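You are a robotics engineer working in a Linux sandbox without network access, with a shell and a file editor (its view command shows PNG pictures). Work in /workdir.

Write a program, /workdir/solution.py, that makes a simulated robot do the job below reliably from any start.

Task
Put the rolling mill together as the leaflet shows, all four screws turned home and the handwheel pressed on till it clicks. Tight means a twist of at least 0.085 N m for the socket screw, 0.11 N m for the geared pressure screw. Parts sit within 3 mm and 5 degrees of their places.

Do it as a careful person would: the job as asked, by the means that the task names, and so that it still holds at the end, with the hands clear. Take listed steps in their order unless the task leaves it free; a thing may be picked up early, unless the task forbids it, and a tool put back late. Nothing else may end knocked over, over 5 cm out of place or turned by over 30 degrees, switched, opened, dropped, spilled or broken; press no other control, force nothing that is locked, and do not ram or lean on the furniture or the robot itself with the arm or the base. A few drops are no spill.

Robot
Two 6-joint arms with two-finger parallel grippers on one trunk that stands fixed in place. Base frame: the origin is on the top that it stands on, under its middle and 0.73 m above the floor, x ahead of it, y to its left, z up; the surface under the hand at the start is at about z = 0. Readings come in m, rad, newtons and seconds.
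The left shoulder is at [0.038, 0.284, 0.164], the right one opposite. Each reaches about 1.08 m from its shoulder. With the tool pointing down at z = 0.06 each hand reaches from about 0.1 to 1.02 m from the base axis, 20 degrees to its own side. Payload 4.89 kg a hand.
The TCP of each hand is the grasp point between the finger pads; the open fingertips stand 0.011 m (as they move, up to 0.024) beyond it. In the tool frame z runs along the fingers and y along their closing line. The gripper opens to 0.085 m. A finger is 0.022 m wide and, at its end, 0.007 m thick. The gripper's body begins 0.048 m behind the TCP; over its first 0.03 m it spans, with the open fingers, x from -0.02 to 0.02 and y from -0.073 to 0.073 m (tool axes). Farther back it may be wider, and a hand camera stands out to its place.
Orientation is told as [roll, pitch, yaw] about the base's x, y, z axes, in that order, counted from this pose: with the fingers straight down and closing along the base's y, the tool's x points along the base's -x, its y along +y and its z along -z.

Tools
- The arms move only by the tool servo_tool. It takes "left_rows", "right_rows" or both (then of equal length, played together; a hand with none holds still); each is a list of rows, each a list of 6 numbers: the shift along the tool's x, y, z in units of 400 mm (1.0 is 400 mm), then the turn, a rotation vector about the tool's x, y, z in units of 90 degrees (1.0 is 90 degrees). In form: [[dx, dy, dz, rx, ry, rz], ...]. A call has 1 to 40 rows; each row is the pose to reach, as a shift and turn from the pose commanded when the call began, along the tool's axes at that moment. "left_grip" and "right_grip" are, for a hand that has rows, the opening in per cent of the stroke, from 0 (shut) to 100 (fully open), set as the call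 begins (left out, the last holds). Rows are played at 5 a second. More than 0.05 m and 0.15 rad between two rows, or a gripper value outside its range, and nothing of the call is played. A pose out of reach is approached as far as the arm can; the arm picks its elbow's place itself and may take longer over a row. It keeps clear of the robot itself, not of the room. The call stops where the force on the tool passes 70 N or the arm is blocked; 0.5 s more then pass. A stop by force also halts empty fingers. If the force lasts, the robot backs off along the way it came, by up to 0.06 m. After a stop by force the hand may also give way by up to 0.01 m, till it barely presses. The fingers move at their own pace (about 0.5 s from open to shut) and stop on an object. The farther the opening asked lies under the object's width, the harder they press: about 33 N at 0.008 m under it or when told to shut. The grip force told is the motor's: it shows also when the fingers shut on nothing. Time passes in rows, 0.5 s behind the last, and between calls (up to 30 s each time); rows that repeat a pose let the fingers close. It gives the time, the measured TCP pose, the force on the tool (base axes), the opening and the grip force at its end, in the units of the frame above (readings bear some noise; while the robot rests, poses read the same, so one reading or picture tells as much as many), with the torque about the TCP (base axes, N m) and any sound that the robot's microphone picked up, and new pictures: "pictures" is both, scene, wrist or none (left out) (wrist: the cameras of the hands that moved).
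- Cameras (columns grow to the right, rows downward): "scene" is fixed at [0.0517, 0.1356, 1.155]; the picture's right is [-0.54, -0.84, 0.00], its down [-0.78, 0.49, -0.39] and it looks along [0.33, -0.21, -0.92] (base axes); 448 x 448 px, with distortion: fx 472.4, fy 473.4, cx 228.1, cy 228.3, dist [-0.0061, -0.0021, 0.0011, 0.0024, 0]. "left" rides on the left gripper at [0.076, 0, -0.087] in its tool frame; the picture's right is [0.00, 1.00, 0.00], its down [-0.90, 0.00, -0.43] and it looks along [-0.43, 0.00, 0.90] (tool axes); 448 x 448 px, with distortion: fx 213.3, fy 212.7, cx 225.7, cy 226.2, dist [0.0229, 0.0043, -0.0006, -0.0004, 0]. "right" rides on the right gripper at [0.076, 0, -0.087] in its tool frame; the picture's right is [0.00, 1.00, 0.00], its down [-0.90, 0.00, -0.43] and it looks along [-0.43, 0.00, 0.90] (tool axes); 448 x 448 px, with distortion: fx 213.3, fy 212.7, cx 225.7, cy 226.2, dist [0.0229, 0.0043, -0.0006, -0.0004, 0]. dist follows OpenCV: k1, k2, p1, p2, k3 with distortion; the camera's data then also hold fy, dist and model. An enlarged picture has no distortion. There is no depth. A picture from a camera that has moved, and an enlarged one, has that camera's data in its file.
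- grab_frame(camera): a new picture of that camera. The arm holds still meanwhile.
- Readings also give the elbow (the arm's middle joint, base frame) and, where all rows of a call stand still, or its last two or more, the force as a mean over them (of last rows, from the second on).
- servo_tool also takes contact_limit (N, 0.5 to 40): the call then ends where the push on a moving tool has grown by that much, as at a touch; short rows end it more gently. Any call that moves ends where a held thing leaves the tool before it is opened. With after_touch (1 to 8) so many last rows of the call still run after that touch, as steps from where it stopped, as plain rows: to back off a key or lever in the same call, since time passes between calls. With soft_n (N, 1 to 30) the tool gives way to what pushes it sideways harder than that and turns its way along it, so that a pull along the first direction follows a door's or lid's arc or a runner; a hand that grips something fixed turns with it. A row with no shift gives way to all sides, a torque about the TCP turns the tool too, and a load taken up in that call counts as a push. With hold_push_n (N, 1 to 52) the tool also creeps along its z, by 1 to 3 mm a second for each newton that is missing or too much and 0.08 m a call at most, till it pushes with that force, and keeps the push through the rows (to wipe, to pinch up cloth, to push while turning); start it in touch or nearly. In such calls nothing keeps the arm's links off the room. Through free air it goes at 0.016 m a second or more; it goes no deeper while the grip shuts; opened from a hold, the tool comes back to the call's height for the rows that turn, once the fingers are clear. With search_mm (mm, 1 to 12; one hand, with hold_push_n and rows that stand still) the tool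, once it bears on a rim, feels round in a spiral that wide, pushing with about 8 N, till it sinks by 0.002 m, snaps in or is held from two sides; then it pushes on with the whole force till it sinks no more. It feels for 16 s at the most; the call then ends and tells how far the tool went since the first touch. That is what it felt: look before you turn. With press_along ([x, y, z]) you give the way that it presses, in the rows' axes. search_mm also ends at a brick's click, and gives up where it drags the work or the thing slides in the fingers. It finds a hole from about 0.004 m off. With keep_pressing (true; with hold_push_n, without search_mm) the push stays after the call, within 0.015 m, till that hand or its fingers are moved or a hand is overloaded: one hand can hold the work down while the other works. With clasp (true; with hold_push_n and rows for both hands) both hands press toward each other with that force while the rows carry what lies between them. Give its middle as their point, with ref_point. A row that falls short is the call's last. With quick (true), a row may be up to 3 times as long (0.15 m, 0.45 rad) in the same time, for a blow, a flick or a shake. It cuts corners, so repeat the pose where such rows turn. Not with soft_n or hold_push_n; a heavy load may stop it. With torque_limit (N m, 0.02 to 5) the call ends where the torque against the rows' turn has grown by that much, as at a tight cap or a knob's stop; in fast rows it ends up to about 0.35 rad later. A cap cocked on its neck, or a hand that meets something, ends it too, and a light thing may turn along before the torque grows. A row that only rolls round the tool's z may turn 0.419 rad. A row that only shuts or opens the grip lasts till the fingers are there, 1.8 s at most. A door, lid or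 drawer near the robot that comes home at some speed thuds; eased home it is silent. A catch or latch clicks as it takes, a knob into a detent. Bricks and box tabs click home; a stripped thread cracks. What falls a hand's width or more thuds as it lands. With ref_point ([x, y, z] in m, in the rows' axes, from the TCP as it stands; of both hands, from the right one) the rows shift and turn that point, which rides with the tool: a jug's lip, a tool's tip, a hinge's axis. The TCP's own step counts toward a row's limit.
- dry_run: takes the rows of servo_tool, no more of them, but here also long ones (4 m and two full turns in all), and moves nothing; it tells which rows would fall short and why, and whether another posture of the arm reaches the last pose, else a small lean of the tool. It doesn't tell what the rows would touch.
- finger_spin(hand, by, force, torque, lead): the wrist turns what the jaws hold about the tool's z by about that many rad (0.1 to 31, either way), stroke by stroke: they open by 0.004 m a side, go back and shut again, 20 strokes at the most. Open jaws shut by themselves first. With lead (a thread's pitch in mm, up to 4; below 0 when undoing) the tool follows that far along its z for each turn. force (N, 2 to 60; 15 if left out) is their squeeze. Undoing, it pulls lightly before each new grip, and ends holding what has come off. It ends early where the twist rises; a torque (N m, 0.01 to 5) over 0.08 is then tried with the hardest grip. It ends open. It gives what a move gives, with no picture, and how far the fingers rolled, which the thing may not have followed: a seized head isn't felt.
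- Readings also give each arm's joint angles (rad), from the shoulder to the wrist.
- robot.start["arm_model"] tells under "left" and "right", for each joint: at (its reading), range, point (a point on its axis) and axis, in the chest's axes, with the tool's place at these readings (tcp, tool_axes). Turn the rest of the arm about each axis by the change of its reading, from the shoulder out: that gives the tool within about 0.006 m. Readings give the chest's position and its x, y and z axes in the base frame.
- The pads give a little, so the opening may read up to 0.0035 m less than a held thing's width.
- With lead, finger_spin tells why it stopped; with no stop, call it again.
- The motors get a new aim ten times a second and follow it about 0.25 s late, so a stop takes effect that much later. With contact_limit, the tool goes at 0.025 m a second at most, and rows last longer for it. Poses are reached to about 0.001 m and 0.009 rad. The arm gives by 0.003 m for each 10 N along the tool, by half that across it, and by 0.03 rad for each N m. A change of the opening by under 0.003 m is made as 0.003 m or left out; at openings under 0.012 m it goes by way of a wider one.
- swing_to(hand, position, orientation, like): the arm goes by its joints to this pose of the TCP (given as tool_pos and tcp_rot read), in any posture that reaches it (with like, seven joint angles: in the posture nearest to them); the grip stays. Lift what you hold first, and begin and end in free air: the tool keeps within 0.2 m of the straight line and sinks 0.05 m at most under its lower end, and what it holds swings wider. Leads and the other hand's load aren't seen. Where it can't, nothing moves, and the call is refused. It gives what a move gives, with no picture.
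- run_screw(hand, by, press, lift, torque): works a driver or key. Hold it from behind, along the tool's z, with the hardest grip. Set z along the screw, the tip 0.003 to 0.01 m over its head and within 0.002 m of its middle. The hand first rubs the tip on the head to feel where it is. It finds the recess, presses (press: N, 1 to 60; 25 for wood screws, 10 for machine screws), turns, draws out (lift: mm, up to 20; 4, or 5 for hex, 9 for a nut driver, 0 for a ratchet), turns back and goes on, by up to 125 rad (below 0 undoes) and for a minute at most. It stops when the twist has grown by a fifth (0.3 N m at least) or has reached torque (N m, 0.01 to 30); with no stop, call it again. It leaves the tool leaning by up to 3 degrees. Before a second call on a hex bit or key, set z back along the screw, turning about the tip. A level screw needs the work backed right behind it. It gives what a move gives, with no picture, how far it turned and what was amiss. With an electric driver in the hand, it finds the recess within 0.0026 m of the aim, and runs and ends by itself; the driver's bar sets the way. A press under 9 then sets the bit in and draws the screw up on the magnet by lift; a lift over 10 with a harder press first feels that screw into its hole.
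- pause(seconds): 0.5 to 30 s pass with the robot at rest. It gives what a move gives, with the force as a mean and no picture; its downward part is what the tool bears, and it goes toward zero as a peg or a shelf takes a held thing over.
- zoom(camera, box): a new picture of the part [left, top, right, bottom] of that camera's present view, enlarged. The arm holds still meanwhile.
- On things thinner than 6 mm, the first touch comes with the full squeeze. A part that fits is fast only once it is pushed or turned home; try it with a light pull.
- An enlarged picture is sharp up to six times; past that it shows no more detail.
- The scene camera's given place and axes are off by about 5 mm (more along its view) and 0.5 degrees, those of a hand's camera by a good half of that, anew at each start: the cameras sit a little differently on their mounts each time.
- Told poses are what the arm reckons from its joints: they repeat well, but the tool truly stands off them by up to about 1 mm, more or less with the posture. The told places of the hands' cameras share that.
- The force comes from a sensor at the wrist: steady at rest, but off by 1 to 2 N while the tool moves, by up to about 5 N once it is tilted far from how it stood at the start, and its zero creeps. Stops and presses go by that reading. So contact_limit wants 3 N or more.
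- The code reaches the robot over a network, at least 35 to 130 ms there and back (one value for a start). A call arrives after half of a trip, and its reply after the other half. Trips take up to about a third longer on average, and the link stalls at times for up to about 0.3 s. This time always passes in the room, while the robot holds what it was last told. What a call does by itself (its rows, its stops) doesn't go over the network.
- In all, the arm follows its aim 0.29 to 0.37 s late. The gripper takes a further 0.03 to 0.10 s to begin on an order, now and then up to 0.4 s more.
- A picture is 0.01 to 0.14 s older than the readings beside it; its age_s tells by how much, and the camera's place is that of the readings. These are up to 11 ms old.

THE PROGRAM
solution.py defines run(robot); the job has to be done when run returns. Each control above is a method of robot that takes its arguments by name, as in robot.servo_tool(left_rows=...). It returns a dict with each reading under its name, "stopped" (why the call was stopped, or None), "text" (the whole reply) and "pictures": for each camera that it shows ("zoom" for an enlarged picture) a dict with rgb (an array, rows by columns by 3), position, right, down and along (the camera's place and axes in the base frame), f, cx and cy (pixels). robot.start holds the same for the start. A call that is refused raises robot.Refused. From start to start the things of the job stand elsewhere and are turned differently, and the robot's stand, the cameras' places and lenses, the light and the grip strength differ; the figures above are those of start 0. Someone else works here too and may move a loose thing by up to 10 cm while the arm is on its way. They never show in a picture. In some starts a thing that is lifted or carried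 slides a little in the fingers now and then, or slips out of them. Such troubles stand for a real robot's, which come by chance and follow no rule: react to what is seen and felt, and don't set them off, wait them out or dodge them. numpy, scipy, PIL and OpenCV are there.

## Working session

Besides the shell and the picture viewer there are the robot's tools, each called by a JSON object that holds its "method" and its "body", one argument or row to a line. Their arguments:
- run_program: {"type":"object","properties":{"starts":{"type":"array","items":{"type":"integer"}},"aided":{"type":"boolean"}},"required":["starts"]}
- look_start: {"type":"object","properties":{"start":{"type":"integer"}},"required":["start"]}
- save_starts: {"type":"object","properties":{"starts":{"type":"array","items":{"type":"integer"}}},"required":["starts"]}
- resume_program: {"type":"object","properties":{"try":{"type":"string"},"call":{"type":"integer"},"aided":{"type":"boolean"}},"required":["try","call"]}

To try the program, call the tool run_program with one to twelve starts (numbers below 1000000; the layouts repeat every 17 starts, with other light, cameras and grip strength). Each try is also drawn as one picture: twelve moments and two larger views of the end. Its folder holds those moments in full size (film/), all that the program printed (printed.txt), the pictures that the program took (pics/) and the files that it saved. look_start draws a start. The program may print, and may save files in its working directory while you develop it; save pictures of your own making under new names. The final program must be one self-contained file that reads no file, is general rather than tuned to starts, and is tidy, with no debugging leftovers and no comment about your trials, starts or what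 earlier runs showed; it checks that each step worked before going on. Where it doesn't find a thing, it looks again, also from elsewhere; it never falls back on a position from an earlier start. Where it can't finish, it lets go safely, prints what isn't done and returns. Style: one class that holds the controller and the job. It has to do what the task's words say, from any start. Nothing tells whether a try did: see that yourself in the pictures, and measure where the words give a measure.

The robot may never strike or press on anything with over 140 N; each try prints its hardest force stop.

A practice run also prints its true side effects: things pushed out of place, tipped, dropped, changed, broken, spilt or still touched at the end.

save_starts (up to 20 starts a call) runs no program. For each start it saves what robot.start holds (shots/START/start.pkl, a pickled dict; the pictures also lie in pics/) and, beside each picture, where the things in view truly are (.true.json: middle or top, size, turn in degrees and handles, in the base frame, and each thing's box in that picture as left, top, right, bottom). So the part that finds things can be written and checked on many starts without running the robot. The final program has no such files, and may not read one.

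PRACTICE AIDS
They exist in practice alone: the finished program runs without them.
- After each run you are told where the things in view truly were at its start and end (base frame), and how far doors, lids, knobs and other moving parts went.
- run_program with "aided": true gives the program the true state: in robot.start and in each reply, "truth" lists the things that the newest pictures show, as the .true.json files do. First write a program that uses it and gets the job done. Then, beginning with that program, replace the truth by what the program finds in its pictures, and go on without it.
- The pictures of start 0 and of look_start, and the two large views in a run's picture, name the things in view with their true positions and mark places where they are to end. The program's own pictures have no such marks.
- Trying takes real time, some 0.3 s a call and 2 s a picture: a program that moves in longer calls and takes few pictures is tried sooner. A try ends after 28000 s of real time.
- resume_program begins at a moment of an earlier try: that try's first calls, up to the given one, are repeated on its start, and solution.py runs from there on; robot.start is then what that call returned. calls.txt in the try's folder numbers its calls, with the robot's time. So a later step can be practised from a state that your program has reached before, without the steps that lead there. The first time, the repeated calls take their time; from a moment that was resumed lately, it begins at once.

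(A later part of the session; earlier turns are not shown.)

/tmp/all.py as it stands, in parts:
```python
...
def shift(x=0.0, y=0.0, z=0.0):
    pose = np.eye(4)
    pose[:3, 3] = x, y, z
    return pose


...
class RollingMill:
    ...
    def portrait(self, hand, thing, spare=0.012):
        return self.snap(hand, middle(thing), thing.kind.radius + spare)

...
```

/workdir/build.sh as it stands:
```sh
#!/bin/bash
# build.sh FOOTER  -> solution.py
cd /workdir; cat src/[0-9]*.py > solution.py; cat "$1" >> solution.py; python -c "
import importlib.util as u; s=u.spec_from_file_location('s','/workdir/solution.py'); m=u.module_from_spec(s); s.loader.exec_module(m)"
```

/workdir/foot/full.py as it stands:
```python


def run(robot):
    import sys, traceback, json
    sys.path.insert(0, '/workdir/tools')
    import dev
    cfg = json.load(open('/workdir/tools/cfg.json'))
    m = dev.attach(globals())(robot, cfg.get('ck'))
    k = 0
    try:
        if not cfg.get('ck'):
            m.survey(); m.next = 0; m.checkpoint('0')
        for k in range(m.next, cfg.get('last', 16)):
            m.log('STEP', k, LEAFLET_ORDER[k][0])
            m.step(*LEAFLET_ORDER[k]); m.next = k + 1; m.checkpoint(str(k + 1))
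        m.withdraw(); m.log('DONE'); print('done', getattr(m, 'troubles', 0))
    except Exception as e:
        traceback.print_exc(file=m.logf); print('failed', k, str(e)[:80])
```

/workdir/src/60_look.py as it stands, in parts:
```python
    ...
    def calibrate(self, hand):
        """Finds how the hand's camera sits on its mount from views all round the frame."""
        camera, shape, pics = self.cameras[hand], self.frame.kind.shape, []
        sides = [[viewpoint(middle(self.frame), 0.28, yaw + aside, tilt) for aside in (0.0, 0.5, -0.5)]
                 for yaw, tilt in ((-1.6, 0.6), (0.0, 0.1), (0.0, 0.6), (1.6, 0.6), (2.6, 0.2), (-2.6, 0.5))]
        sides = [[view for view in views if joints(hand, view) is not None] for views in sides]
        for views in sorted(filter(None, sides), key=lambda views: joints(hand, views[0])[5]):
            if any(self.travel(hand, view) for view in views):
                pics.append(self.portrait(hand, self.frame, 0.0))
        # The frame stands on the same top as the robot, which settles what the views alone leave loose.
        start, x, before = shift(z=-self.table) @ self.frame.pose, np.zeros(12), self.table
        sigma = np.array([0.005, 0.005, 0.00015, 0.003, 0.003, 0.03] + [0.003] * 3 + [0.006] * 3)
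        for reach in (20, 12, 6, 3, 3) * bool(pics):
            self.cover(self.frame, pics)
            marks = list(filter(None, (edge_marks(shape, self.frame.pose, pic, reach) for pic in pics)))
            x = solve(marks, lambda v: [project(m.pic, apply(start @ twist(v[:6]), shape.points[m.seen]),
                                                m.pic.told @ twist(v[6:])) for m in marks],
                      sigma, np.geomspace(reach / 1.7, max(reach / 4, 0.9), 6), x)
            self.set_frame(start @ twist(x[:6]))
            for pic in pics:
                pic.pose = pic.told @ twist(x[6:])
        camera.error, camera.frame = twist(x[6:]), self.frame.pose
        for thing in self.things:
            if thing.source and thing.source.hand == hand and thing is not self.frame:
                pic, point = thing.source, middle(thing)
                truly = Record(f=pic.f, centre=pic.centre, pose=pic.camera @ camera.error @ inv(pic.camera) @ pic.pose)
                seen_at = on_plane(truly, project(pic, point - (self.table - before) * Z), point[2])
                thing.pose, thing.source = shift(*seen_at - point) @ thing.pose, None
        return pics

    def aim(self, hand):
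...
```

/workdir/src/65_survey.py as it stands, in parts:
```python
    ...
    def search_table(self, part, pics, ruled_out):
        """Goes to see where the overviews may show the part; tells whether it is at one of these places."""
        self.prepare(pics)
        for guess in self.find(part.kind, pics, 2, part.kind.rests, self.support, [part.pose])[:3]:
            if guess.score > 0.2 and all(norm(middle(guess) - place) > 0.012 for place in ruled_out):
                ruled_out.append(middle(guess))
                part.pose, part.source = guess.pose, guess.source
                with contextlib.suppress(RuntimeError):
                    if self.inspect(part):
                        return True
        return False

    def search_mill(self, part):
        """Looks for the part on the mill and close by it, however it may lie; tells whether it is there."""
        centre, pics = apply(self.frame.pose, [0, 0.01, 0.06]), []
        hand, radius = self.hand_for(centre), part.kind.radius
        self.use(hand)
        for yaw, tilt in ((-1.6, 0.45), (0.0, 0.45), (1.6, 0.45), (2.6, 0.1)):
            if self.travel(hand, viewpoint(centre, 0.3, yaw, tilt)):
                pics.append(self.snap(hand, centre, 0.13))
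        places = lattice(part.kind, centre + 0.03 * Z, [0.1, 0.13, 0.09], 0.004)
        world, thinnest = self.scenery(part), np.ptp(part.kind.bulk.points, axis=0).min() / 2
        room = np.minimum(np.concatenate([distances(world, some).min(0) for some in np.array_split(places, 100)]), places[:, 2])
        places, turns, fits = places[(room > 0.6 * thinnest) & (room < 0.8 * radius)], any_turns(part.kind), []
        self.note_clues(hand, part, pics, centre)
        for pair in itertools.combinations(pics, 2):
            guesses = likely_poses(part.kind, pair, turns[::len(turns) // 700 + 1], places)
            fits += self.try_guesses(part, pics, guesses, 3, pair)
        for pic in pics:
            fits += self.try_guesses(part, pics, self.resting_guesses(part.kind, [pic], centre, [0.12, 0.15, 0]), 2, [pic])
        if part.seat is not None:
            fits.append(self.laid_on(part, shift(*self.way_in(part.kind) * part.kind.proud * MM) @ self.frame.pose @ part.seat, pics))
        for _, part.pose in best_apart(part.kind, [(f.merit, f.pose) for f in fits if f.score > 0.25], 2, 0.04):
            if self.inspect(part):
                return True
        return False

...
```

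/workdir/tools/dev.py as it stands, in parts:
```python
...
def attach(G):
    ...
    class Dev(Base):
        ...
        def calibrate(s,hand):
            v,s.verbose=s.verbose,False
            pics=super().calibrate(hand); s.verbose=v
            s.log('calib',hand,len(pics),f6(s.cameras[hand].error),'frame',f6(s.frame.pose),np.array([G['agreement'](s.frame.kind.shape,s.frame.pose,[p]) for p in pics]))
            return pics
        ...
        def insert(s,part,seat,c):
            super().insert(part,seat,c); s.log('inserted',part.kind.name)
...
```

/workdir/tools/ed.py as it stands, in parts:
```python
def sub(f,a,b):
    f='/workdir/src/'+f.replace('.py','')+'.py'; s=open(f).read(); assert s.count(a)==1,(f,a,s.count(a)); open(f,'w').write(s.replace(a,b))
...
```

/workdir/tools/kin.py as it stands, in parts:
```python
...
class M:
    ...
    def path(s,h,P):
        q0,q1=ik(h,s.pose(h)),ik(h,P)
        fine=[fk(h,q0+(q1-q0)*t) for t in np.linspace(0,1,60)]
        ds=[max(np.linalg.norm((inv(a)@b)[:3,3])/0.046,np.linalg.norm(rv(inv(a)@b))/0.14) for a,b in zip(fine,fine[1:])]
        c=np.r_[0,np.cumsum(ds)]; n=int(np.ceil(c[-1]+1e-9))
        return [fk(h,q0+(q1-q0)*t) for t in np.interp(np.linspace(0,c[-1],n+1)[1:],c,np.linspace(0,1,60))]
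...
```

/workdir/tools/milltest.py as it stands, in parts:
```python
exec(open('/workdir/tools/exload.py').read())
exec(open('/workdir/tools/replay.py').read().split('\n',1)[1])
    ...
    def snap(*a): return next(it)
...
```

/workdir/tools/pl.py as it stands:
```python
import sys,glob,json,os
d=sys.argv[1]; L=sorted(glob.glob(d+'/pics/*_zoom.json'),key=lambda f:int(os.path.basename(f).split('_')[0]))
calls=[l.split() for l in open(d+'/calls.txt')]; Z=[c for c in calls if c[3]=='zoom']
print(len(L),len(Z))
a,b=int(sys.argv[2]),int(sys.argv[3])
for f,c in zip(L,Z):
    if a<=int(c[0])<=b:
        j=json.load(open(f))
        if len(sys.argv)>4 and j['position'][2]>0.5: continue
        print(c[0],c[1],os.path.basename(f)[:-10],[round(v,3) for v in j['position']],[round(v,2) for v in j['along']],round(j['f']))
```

View /tmp/ex.png

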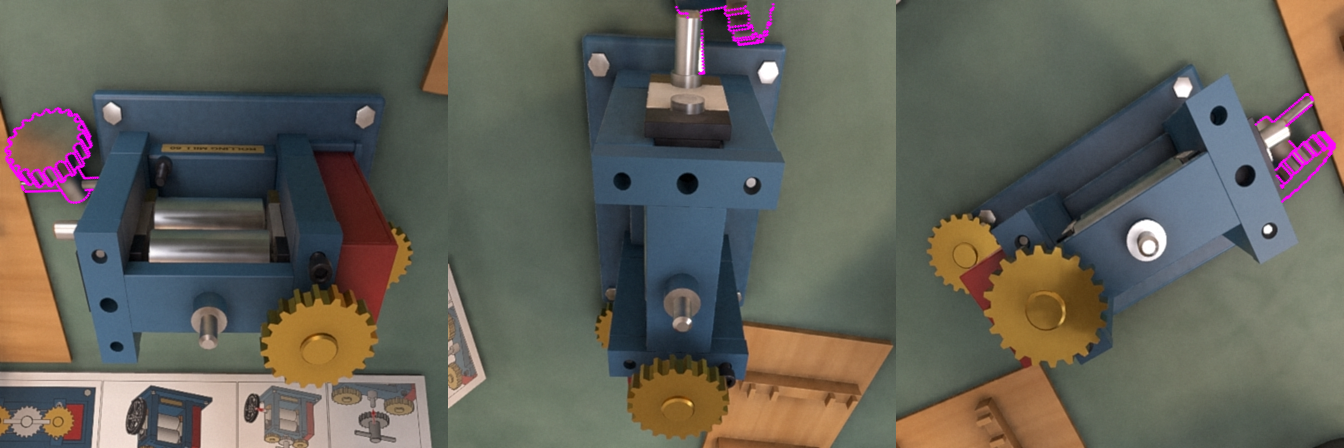

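```bash
cd /workdir && python - <<'EOF'
import sys; sys.path.insert(0,'/workdir/tools')
from ed import sub,cut
sub('65_survey','guess.score > 0.2 and','guess.score > 0.15 and')
sub('65_survey','[0.12, 0.15, 0]), 2, [pic])','[0.12, 0.15, 0]), 4, [pic])')
sub('65_survey','pics.append(self.snap(hand, centre, 0.13))','pics.append(self.snap(hand, centre, 0.15))')
sub('60_look','''shift(*seen_at - point) @ thing.pose, None
        return pics
''','''shift(*seen_at - point) @ thing.pose, None
''')
s=open('/workdir/tools/dev.py').read()
s=s.replace('''            pics=super().calibrate(hand); s.verbose=v
''','''            pics=[]; s.portrait=lambda *a:(pics.append(Base.portrait(s,*a)),pics[-1])[1]
            try: super().calibrate(hand)
            finally: del s.portrait; s.verbose=v
''')
open('/workdir/tools/dev.py','w').write(s)
EOF
cat tools/mock2.sh; ./build.sh foot/full.py; timeout 400 bash tools/mock2.sh 2 8 6 10 2>&1 | tail -20 | cut -c1-200
```

```text
export OMP_NUM_THREADS=1 OPENBLAS_NUM_THREADS=1 OPENCV_FOR_THREADS_NUM=1; A=(); B=(); i=0
for k in "$@"; do if ((i++%2)); then B+=($k); else A+=($k); fi; done
python /workdir/tools/mock.py ${A[@]} > /tmp/o1 2>&1 & python /workdir/tools/mock.py ${B[@]} > /tmp/o2 2>&1; wait; cat /tmp/o1 /tmp/o2 | sort -n -s
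2 32s t680 L6.9 bea:l bea:l lon:l sad:l sad:l*l sho:l blo:l blo:l gua:l bri:l soc:l soc:l*l gea:l gea:l tee:r whe:r
6 30s t821 L9.5 bea:l bea:l*r*r lon:l sad:l sad:r sho:l blo:l blo:r*r gua:r bri:r*(91,17)r soc:r soc:l*l gea:r gea:r tee:r whe:r
8 31s t672 L7.4 bea:l bea:l lon:l sad:l sad:l sho:l blo:l blo:l gua:l bri:l soc:r*l soc:l*l gea:l gea:r tee:r whe:r
10 36s t750 L7.9 bea:l bea:r lon:l sad:l sad:l*r sho:l blo:r blo:r gua:r bri:r*(76,19)l soc:r soc:<the fingers find no hold on the socket screw>[403, -762, 4] gea:r gea:r tee:r whe:r
```

```bash
cd /workdir && cat tools/cfg.json && ./build.sh foot/full.py && wc -l solution.py && ls runs | tail -5
```

```text
{}
2378 solution.py
039_start65
040_start68
040_start74
040_start75
040_start82
```

{"method": "run_program", "body": {
  "starts": [70,76,78,91],
  "aided": true
}}

```text
start 70: the program ran to its end; ended at 1374 s after 936 calls; force stops 0; side effects: none; picture: runs/041_start70/film.png
truly, at the start (base frame, m): bronze bearing middle [0.35, 0.136, 0.009], turned 71.0 degrees; bronze bearing middle [0.52, 0.185, 0.009], turned -20.0 degrees; white nylon saddle middle [0.649, 0.26, 0.019], turned -137.0 degrees; white nylon saddle middle [0.507, -0.083, 0.019], turned -18.0 degrees; black pressure block middle [0.419, 0.144, 0.009], turned -98.0 degrees; black pressure block middle [0.511, 0.053, 0.009], turned -84.0 degrees; long roller middle [0.193, 0.145, 0.031], turned -172.0 degrees; short roller middle [0.262, 0.166, 0.031], turned -172.0 degrees; red gear guard middle [0.393, 0.24, 0.059], turned -74.0 degrees; blue bridge middle [0.154, -0.246, 0.023], turned -118.0 degrees; geared tee handle middle [0.308, -0.433, 0.027], turned -171.0 degrees; socket screw middle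 [0.36, -0.286, 0.01], turned -45.0 degrees; socket screw middle [0.189, -0.112, 0.004], turned 171.0 degrees; geared pressure screw middle [0.269, -0.096, 0.021], turned 11.0 degrees; geared pressure screw middle [0.439, 0.039, 0.021], turned 103.0 degrees; black handwheel middle [0.435, -0.27, 0.053], turned -4.0 degrees
truly, at the end (base frame, m): bronze bearing middle [0.378, -0.127, 0.057], turned 90.0 degrees; bronze bearing middle [0.378, -0.032, 0.057], turned -90.0 degrees; white nylon saddle middle [0.378, -0.127, 0.085], turned -90.0 degrees; white nylon saddle middle [0.378, -0.032, 0.085], turned 90.0 degrees; black pressure block middle [0.378, -0.032, 0.112], turned -90.0 degrees; black pressure block middle [0.378, -0.127, 0.112], turned -89.0 degrees; long roller middle [0.378, -0.084, 0.066], turned -180.0 degrees; short roller middle [0.378, -0.074, 0.103], turned 0.0 degrees; red gear guard middle [0.378, -0.01, 0.071], turned -90.0 degrees; blue bridge middle [0.378, -0.08, 0.147], turned -90.0 degrees; geared tee handle middle [0.378, -0.08, 0.172], turned -90.0 degrees; geared pressure screw middle [0.378, -0.033, 0.143], turned -46.0 degrees; geared pressure screw middle [0.378, -0.127, 0.143], turned -33.0 degrees; black handwheel middle [0.378, -0.154, 0.066], turned -180.0 degrees; yellow hex key middle [0.422, -0.414, 0.064], turned -94.0 degrees; lotus leaflet middle [0.617, 0.52, 0.133], turned -90.0 degrees
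done 4

start 76: the program ran to its end; ended at 1687 s after 1152 calls; force stops 0; side effects: none; picture: runs/041_start76/film.png
truly, at the start (base frame, m): bronze bearing middle [0.495, 0.274, 0.009], turned 2.0 degrees; bronze bearing middle [0.516, 0.183, 0.009], turned -107.0 degrees; white nylon saddle middle [0.372, 0.125, 0.019], turned 150.0 degrees; white nylon saddle middle [0.265, -0.027, 0.019], turned -12.0 degrees; black pressure block middle [0.488, -0.129, 0.009], turned 171.0 degrees; black pressure block middle [0.451, 0.189, 0.009], turned 127.0 degrees; long roller middle [0.19, 0.117, 0.031], turned -178.0 degrees; short roller middle [0.261, 0.131, 0.031], turned -178.0 degrees; red gear guard middle [0.616, 0.217, 0.059], turned 81.0 degrees; blue bridge middle [0.205, -0.246, 0.024], turned 45.0 degrees; geared tee handle middle [0.329, -0.435, 0.027], turned 103.0 degrees; socket screw middle [0.249, -0.397, 0.01], turned -159.0 degrees; socket screw middle [0.457, -0.33, 0.01], turned 78.0 degrees; geared pressure screw middle [0.489, 0.023, 0.021], turned 109.0 degrees; geared pressure screw middle [0.185, -0.396, 0.021], turned -80.0 degrees; black handwheel middle [0.478, -0.276, 0.053], turned -1.0 degrees
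truly, at the end (base frame, m): bronze bearing middle [0.378, -0.127, 0.057], turned -90.0 degrees; bronze bearing middle [0.378, -0.032, 0.057], turned -90.0 degrees; white nylon saddle middle [0.378, -0.127, 0.085], turned 90.0 degrees; black pressure block middle [0.378, -0.033, 0.112], turned -90.0 degrees; black pressure block middle [0.378, -0.127, 0.112], turned 90.0 degrees; long roller middle [0.378, -0.084, 0.066], turned -180.0 degrees; short roller middle [0.378, -0.074, 0.103], turned 0.0 degrees; red gear guard middle [0.379, -0.009, 0.071], turned -90.0 degrees; blue bridge middle [0.378, -0.08, 0.147], turned 90.0 degrees; geared tee handle middle [0.377, -0.08, 0.172], turned -90.0 degrees; geared pressure screw middle [0.378, -0.033, 0.143], turned -20.0 degrees; geared pressure screw middle [0.378, -0.127, 0.143], turned -32.0 degrees; black handwheel middle [0.378, -0.154, 0.066], turned -180.0 degrees; pearl thumb nut middle [0.298, 0.48, 0.121], turned -90.0 degrees; jade seed pod middle [0.298, 0.48, 0.101], turned -90.0 degrees; gilt stamen crown middle [0.298, 0.48, 0.092], turned -67.0 degrees
done 3

start 78: the program ran to its end; ended at 1364 s after 883 calls; force stops 0; side effects: none; picture: runs/041_start78/film.png
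truly, at the start (base frame, m): bronze bearing middle [0.464, -0.209, 0.009], turned 132.0 degrees; bronze bearing middle [0.484, 0.0, 0.009], turned -1.0 degrees; white nylon saddle middle [0.273, -0.362, 0.019], turned 100.0 degrees; white nylon saddle middle [0.551, -0.135, 0.019], turned 11.0 degrees; black pressure block middle [0.464, -0.065, 0.009], turned 71.0 degrees; black pressure block middle [0.544, -0.055, 0.009], turned -140.0 degrees; long roller middle [0.231, -0.154, 0.031], turned 173.0 degrees; short roller middle [0.304, -0.152, 0.031], turned 173.0 degrees; red gear guard middle [0.643, -0.119, 0.059], turned 16.0 degrees; blue bridge middle [0.326, -0.604, 0.032], turned 76.0 degrees; socket screw middle [0.208, -0.688, 0.004], turned 176.0 degrees; socket screw middle [0.402, -0.764, 0.009], turned -109.0 degrees; geared pressure screw middle [0.482, -0.297, 0.021], turned 98.0 degrees; geared pressure screw middle [0.467, -0.441, 0.021], turned 106.0 degrees; black handwheel middle [0.481, -0.58, 0.053], turned 0.0 degrees; yellow hex key middle [0.479, -0.726, 0.064], turned -90.0 degrees
truly, at the end (base frame, m): bronze bearing middle [0.378, -0.427, 0.057], turned 90.0 degrees; bronze bearing middle [0.378, -0.332, 0.057], turned 90.0 degrees; white nylon saddle middle [0.378, -0.427, 0.085], turned 90.0 degrees; white nylon saddle middle [0.378, -0.332, 0.085], turned -90.0 degrees; black pressure block middle [0.378, -0.427, 0.112], turned 90.0 degrees; black pressure block middle [0.378, -0.332, 0.112], turned 90.0 degrees; long roller middle [0.378, -0.384, 0.066], turned -180.0 degrees; short roller middle [0.378, -0.374, 0.103], turned -180.0 degrees; red gear guard middle [0.378, -0.309, 0.071], turned -90.0 degrees; blue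 bridge middle [0.378, -0.38, 0.147], turned 90.0 degrees; geared tee handle middle [0.378, -0.38, 0.172], turned 90.0 degrees; socket screw middle [0.353, -0.333, 0.132], turned -2.0 degrees; geared pressure screw middle [0.378, -0.333, 0.143], turned -11.0 degrees; geared pressure screw middle [0.378, -0.427, 0.143], turned 64.0 degrees; black handwheel middle [0.378, -0.454, 0.066], turned -180.0 degrees; yellow hex key middle [0.479, -0.726, 0.064], turned -90.0 degrees
done 0

start 91: the program ran to its end; ended at 1428 s after 890 calls; force stops 0; side effects: none; picture: runs/041_start91/film.png
truly, at the start (base frame, m): bronze bearing middle [0.39, -0.127, 0.009], turned -31.0 degrees; bronze bearing middle [0.544, -0.046, 0.009], turned -16.0 degrees; white nylon saddle middle [0.623, -0.13, 0.019], turned -134.0 degrees; white nylon saddle middle [0.509, -0.265, 0.019], turned 17.0 degrees; black pressure block middle [0.241, -0.436, 0.009], turned -138.0 degrees; black pressure block middle [0.207, -0.297, 0.009], turned 5.0 degrees; long roller middle [0.223, -0.146, 0.031], turned 174.0 degrees; short roller middle [0.295, -0.143, 0.031], turned 174.0 degrees; red gear guard middle [0.451, -0.196, 0.059], turned -129.0 degrees; blue bridge middle [0.18, -0.622, 0.02], turned -154.0 degrees; geared tee handle middle [0.332, -0.756, 0.027], turned -126.0 degrees; socket screw middle [0.282, -0.634, 0.01], turned -112.0 degrees; geared pressure screw middle [0.195, -0.742, 0.021], turned -75.0 degrees; geared pressure screw middle [0.475, -0.507, 0.027], turned -64.0 degrees; black handwheel middle [0.481, -0.58, 0.053], turned 0.0 degrees; yellow hex key middle [0.479, -0.726, 0.064], turned -90.0 degrees
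truly, at the end (base frame, m): bronze bearing middle [0.378, -0.427, 0.057], turned -90.0 degrees; bronze bearing middle [0.378, -0.332, 0.057], turned -90.0 degrees; white nylon saddle middle [0.378, -0.427, 0.085], turned -90.0 degrees; white nylon saddle middle [0.378, -0.332, 0.085], turned 90.0 degrees; black pressure block middle [0.378, -0.427, 0.112], turned -90.0 degrees; black pressure block middle [0.378, -0.333, 0.112], turned 90.0 degrees; long roller middle [0.378, -0.384, 0.066], turned -180.0 degrees; short roller middle [0.378, -0.374, 0.103], turned -180.0 degrees; red gear guard middle [0.378, -0.31, 0.071], turned -90.0 degrees; blue bridge middle [0.378, -0.38, 0.147], turned 90.0 degrees; geared tee handle middle [0.379, -0.38, 0.172], turned 90.0 degrees; socket screw middle [0.353, -0.333, 0.132], turned -18.0 degrees; geared pressure screw middle [0.378, -0.427, 0.143], turned -94.0 degrees; geared pressure screw middle [0.378, -0.333, 0.143], turned -98.0 degrees; black handwheel middle [0.378, -0.454, 0.066], turned -180.0 degrees; yellow hex key middle [0.479, -0.726, 0.064], turned -90.0 degrees
done 0
```

```bash
cd /workdir && for s in 70 76 78 91; do echo == $s; grep -E "TROUBLE|SEARCH|calib" runs/041_start$s/log.txt | cut -c1-220; cat runs/041_start$s/printed.txt | tail -5; done
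```

```text
== 70
[79 t78 r224] calib left 6 [-2.5  -0.66 -1.23 -0.02  0.22 -0.01] frame [376.76 -80.61   0.16  -0.03   0.07  -0.12] [0.57 0.56 0.65 0.56 0.58 0.62]
[202 t242 r466] TROUBLE the fingers missed the saddle
[211 t256 r484] TROUBLE the saddle is not where it was
[212 t259 r487] SEARCH saddle [647.88 259.82  18.66] true off [-67.88  -0.82   0.34]
[512 t669 r1170] TROUBLE the socket screw is not where it was
[513 t672 r1173] SEARCH socket screw [ 362.76 -283.64   10.57] true off [-2.76 -2.36 -0.57]
[551 t707 r1234] calib right 6 [-1.11 -2.44 -1.27 -0.   -0.05 -0.26] frame [377.61 -80.38  -0.07  -0.29  -0.04  -0.16] [0.63 0.69 0.64 0.61 0.67 0.71]
[585 t756 r1312] TROUBLE the fingers missed the socket screw
done 4
== 76
[79 t79 r230] calib left 6 [-0.83 -0.17  0.91  0.17  0.03  0.05] frame [377.68 -79.5    0.02   0.04  -0.12   0.1 ] [0.6  0.56 0.67 0.58 0.58 0.58]
[560 t748 r1327] calib right 6 [ 0.84  0.09  5.66  0.36  0.12 -0.25] frame [378.58 -80.02   0.12  -0.04  -0.23   0.11] [0.56 0.63 0.62 0.58 0.66 0.63]
[684 t964 r1676] TROUBLE the geared screw slipped out
[685 t966 r1678] SEARCH geared screw [487.34  23.25  50.82] true off [ 12.66  -7.25 -36.82]
[845 t1163 r2002] TROUBLE the geared screw does not go in
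[1037 t1528 r2533] TROUBLE the tee slipped out
[1037 t1528 r2533] SEARCH tee [ 335.13 -419.65  232.28] true off [  -6.13  -13.35 -205.28]
done 3
== 78
[75 t78 r229] calib left 4 [ 0.6  -2.81 -1.66  0.31  0.04  0.14] frame [ 377.6  -379.97    0.06   -0.03    0.09   -0.07] [0.52 0.52 0.58 0.46]
[126 t144 r325] calib right 6 [-1.03  3.04  5.04  0.    0.01  0.15] frame [ 378.16 -380.54    0.16   -0.03   -0.03    0.05] [0.58 0.6  0.66 0.6  0.68 0.64]
done 0
== 91
[75 t86 r234] calib left 4 [-1.67  1.54 -1.79  0.02  0.17 -0.13] frame [ 378.61 -380.59    0.05   -0.1     0.01   -0.27] [0.58 0.57 0.65 0.5 ]
[143 t180 r358] calib right 6 [-2.06  1.54 -8.71  0.34  0.22 -0.03] frame [ 377.96 -380.55   -0.01   -0.06   -0.01    0.09] [0.53 0.58 0.64 0.55 0.64 0.57]
done 0
```

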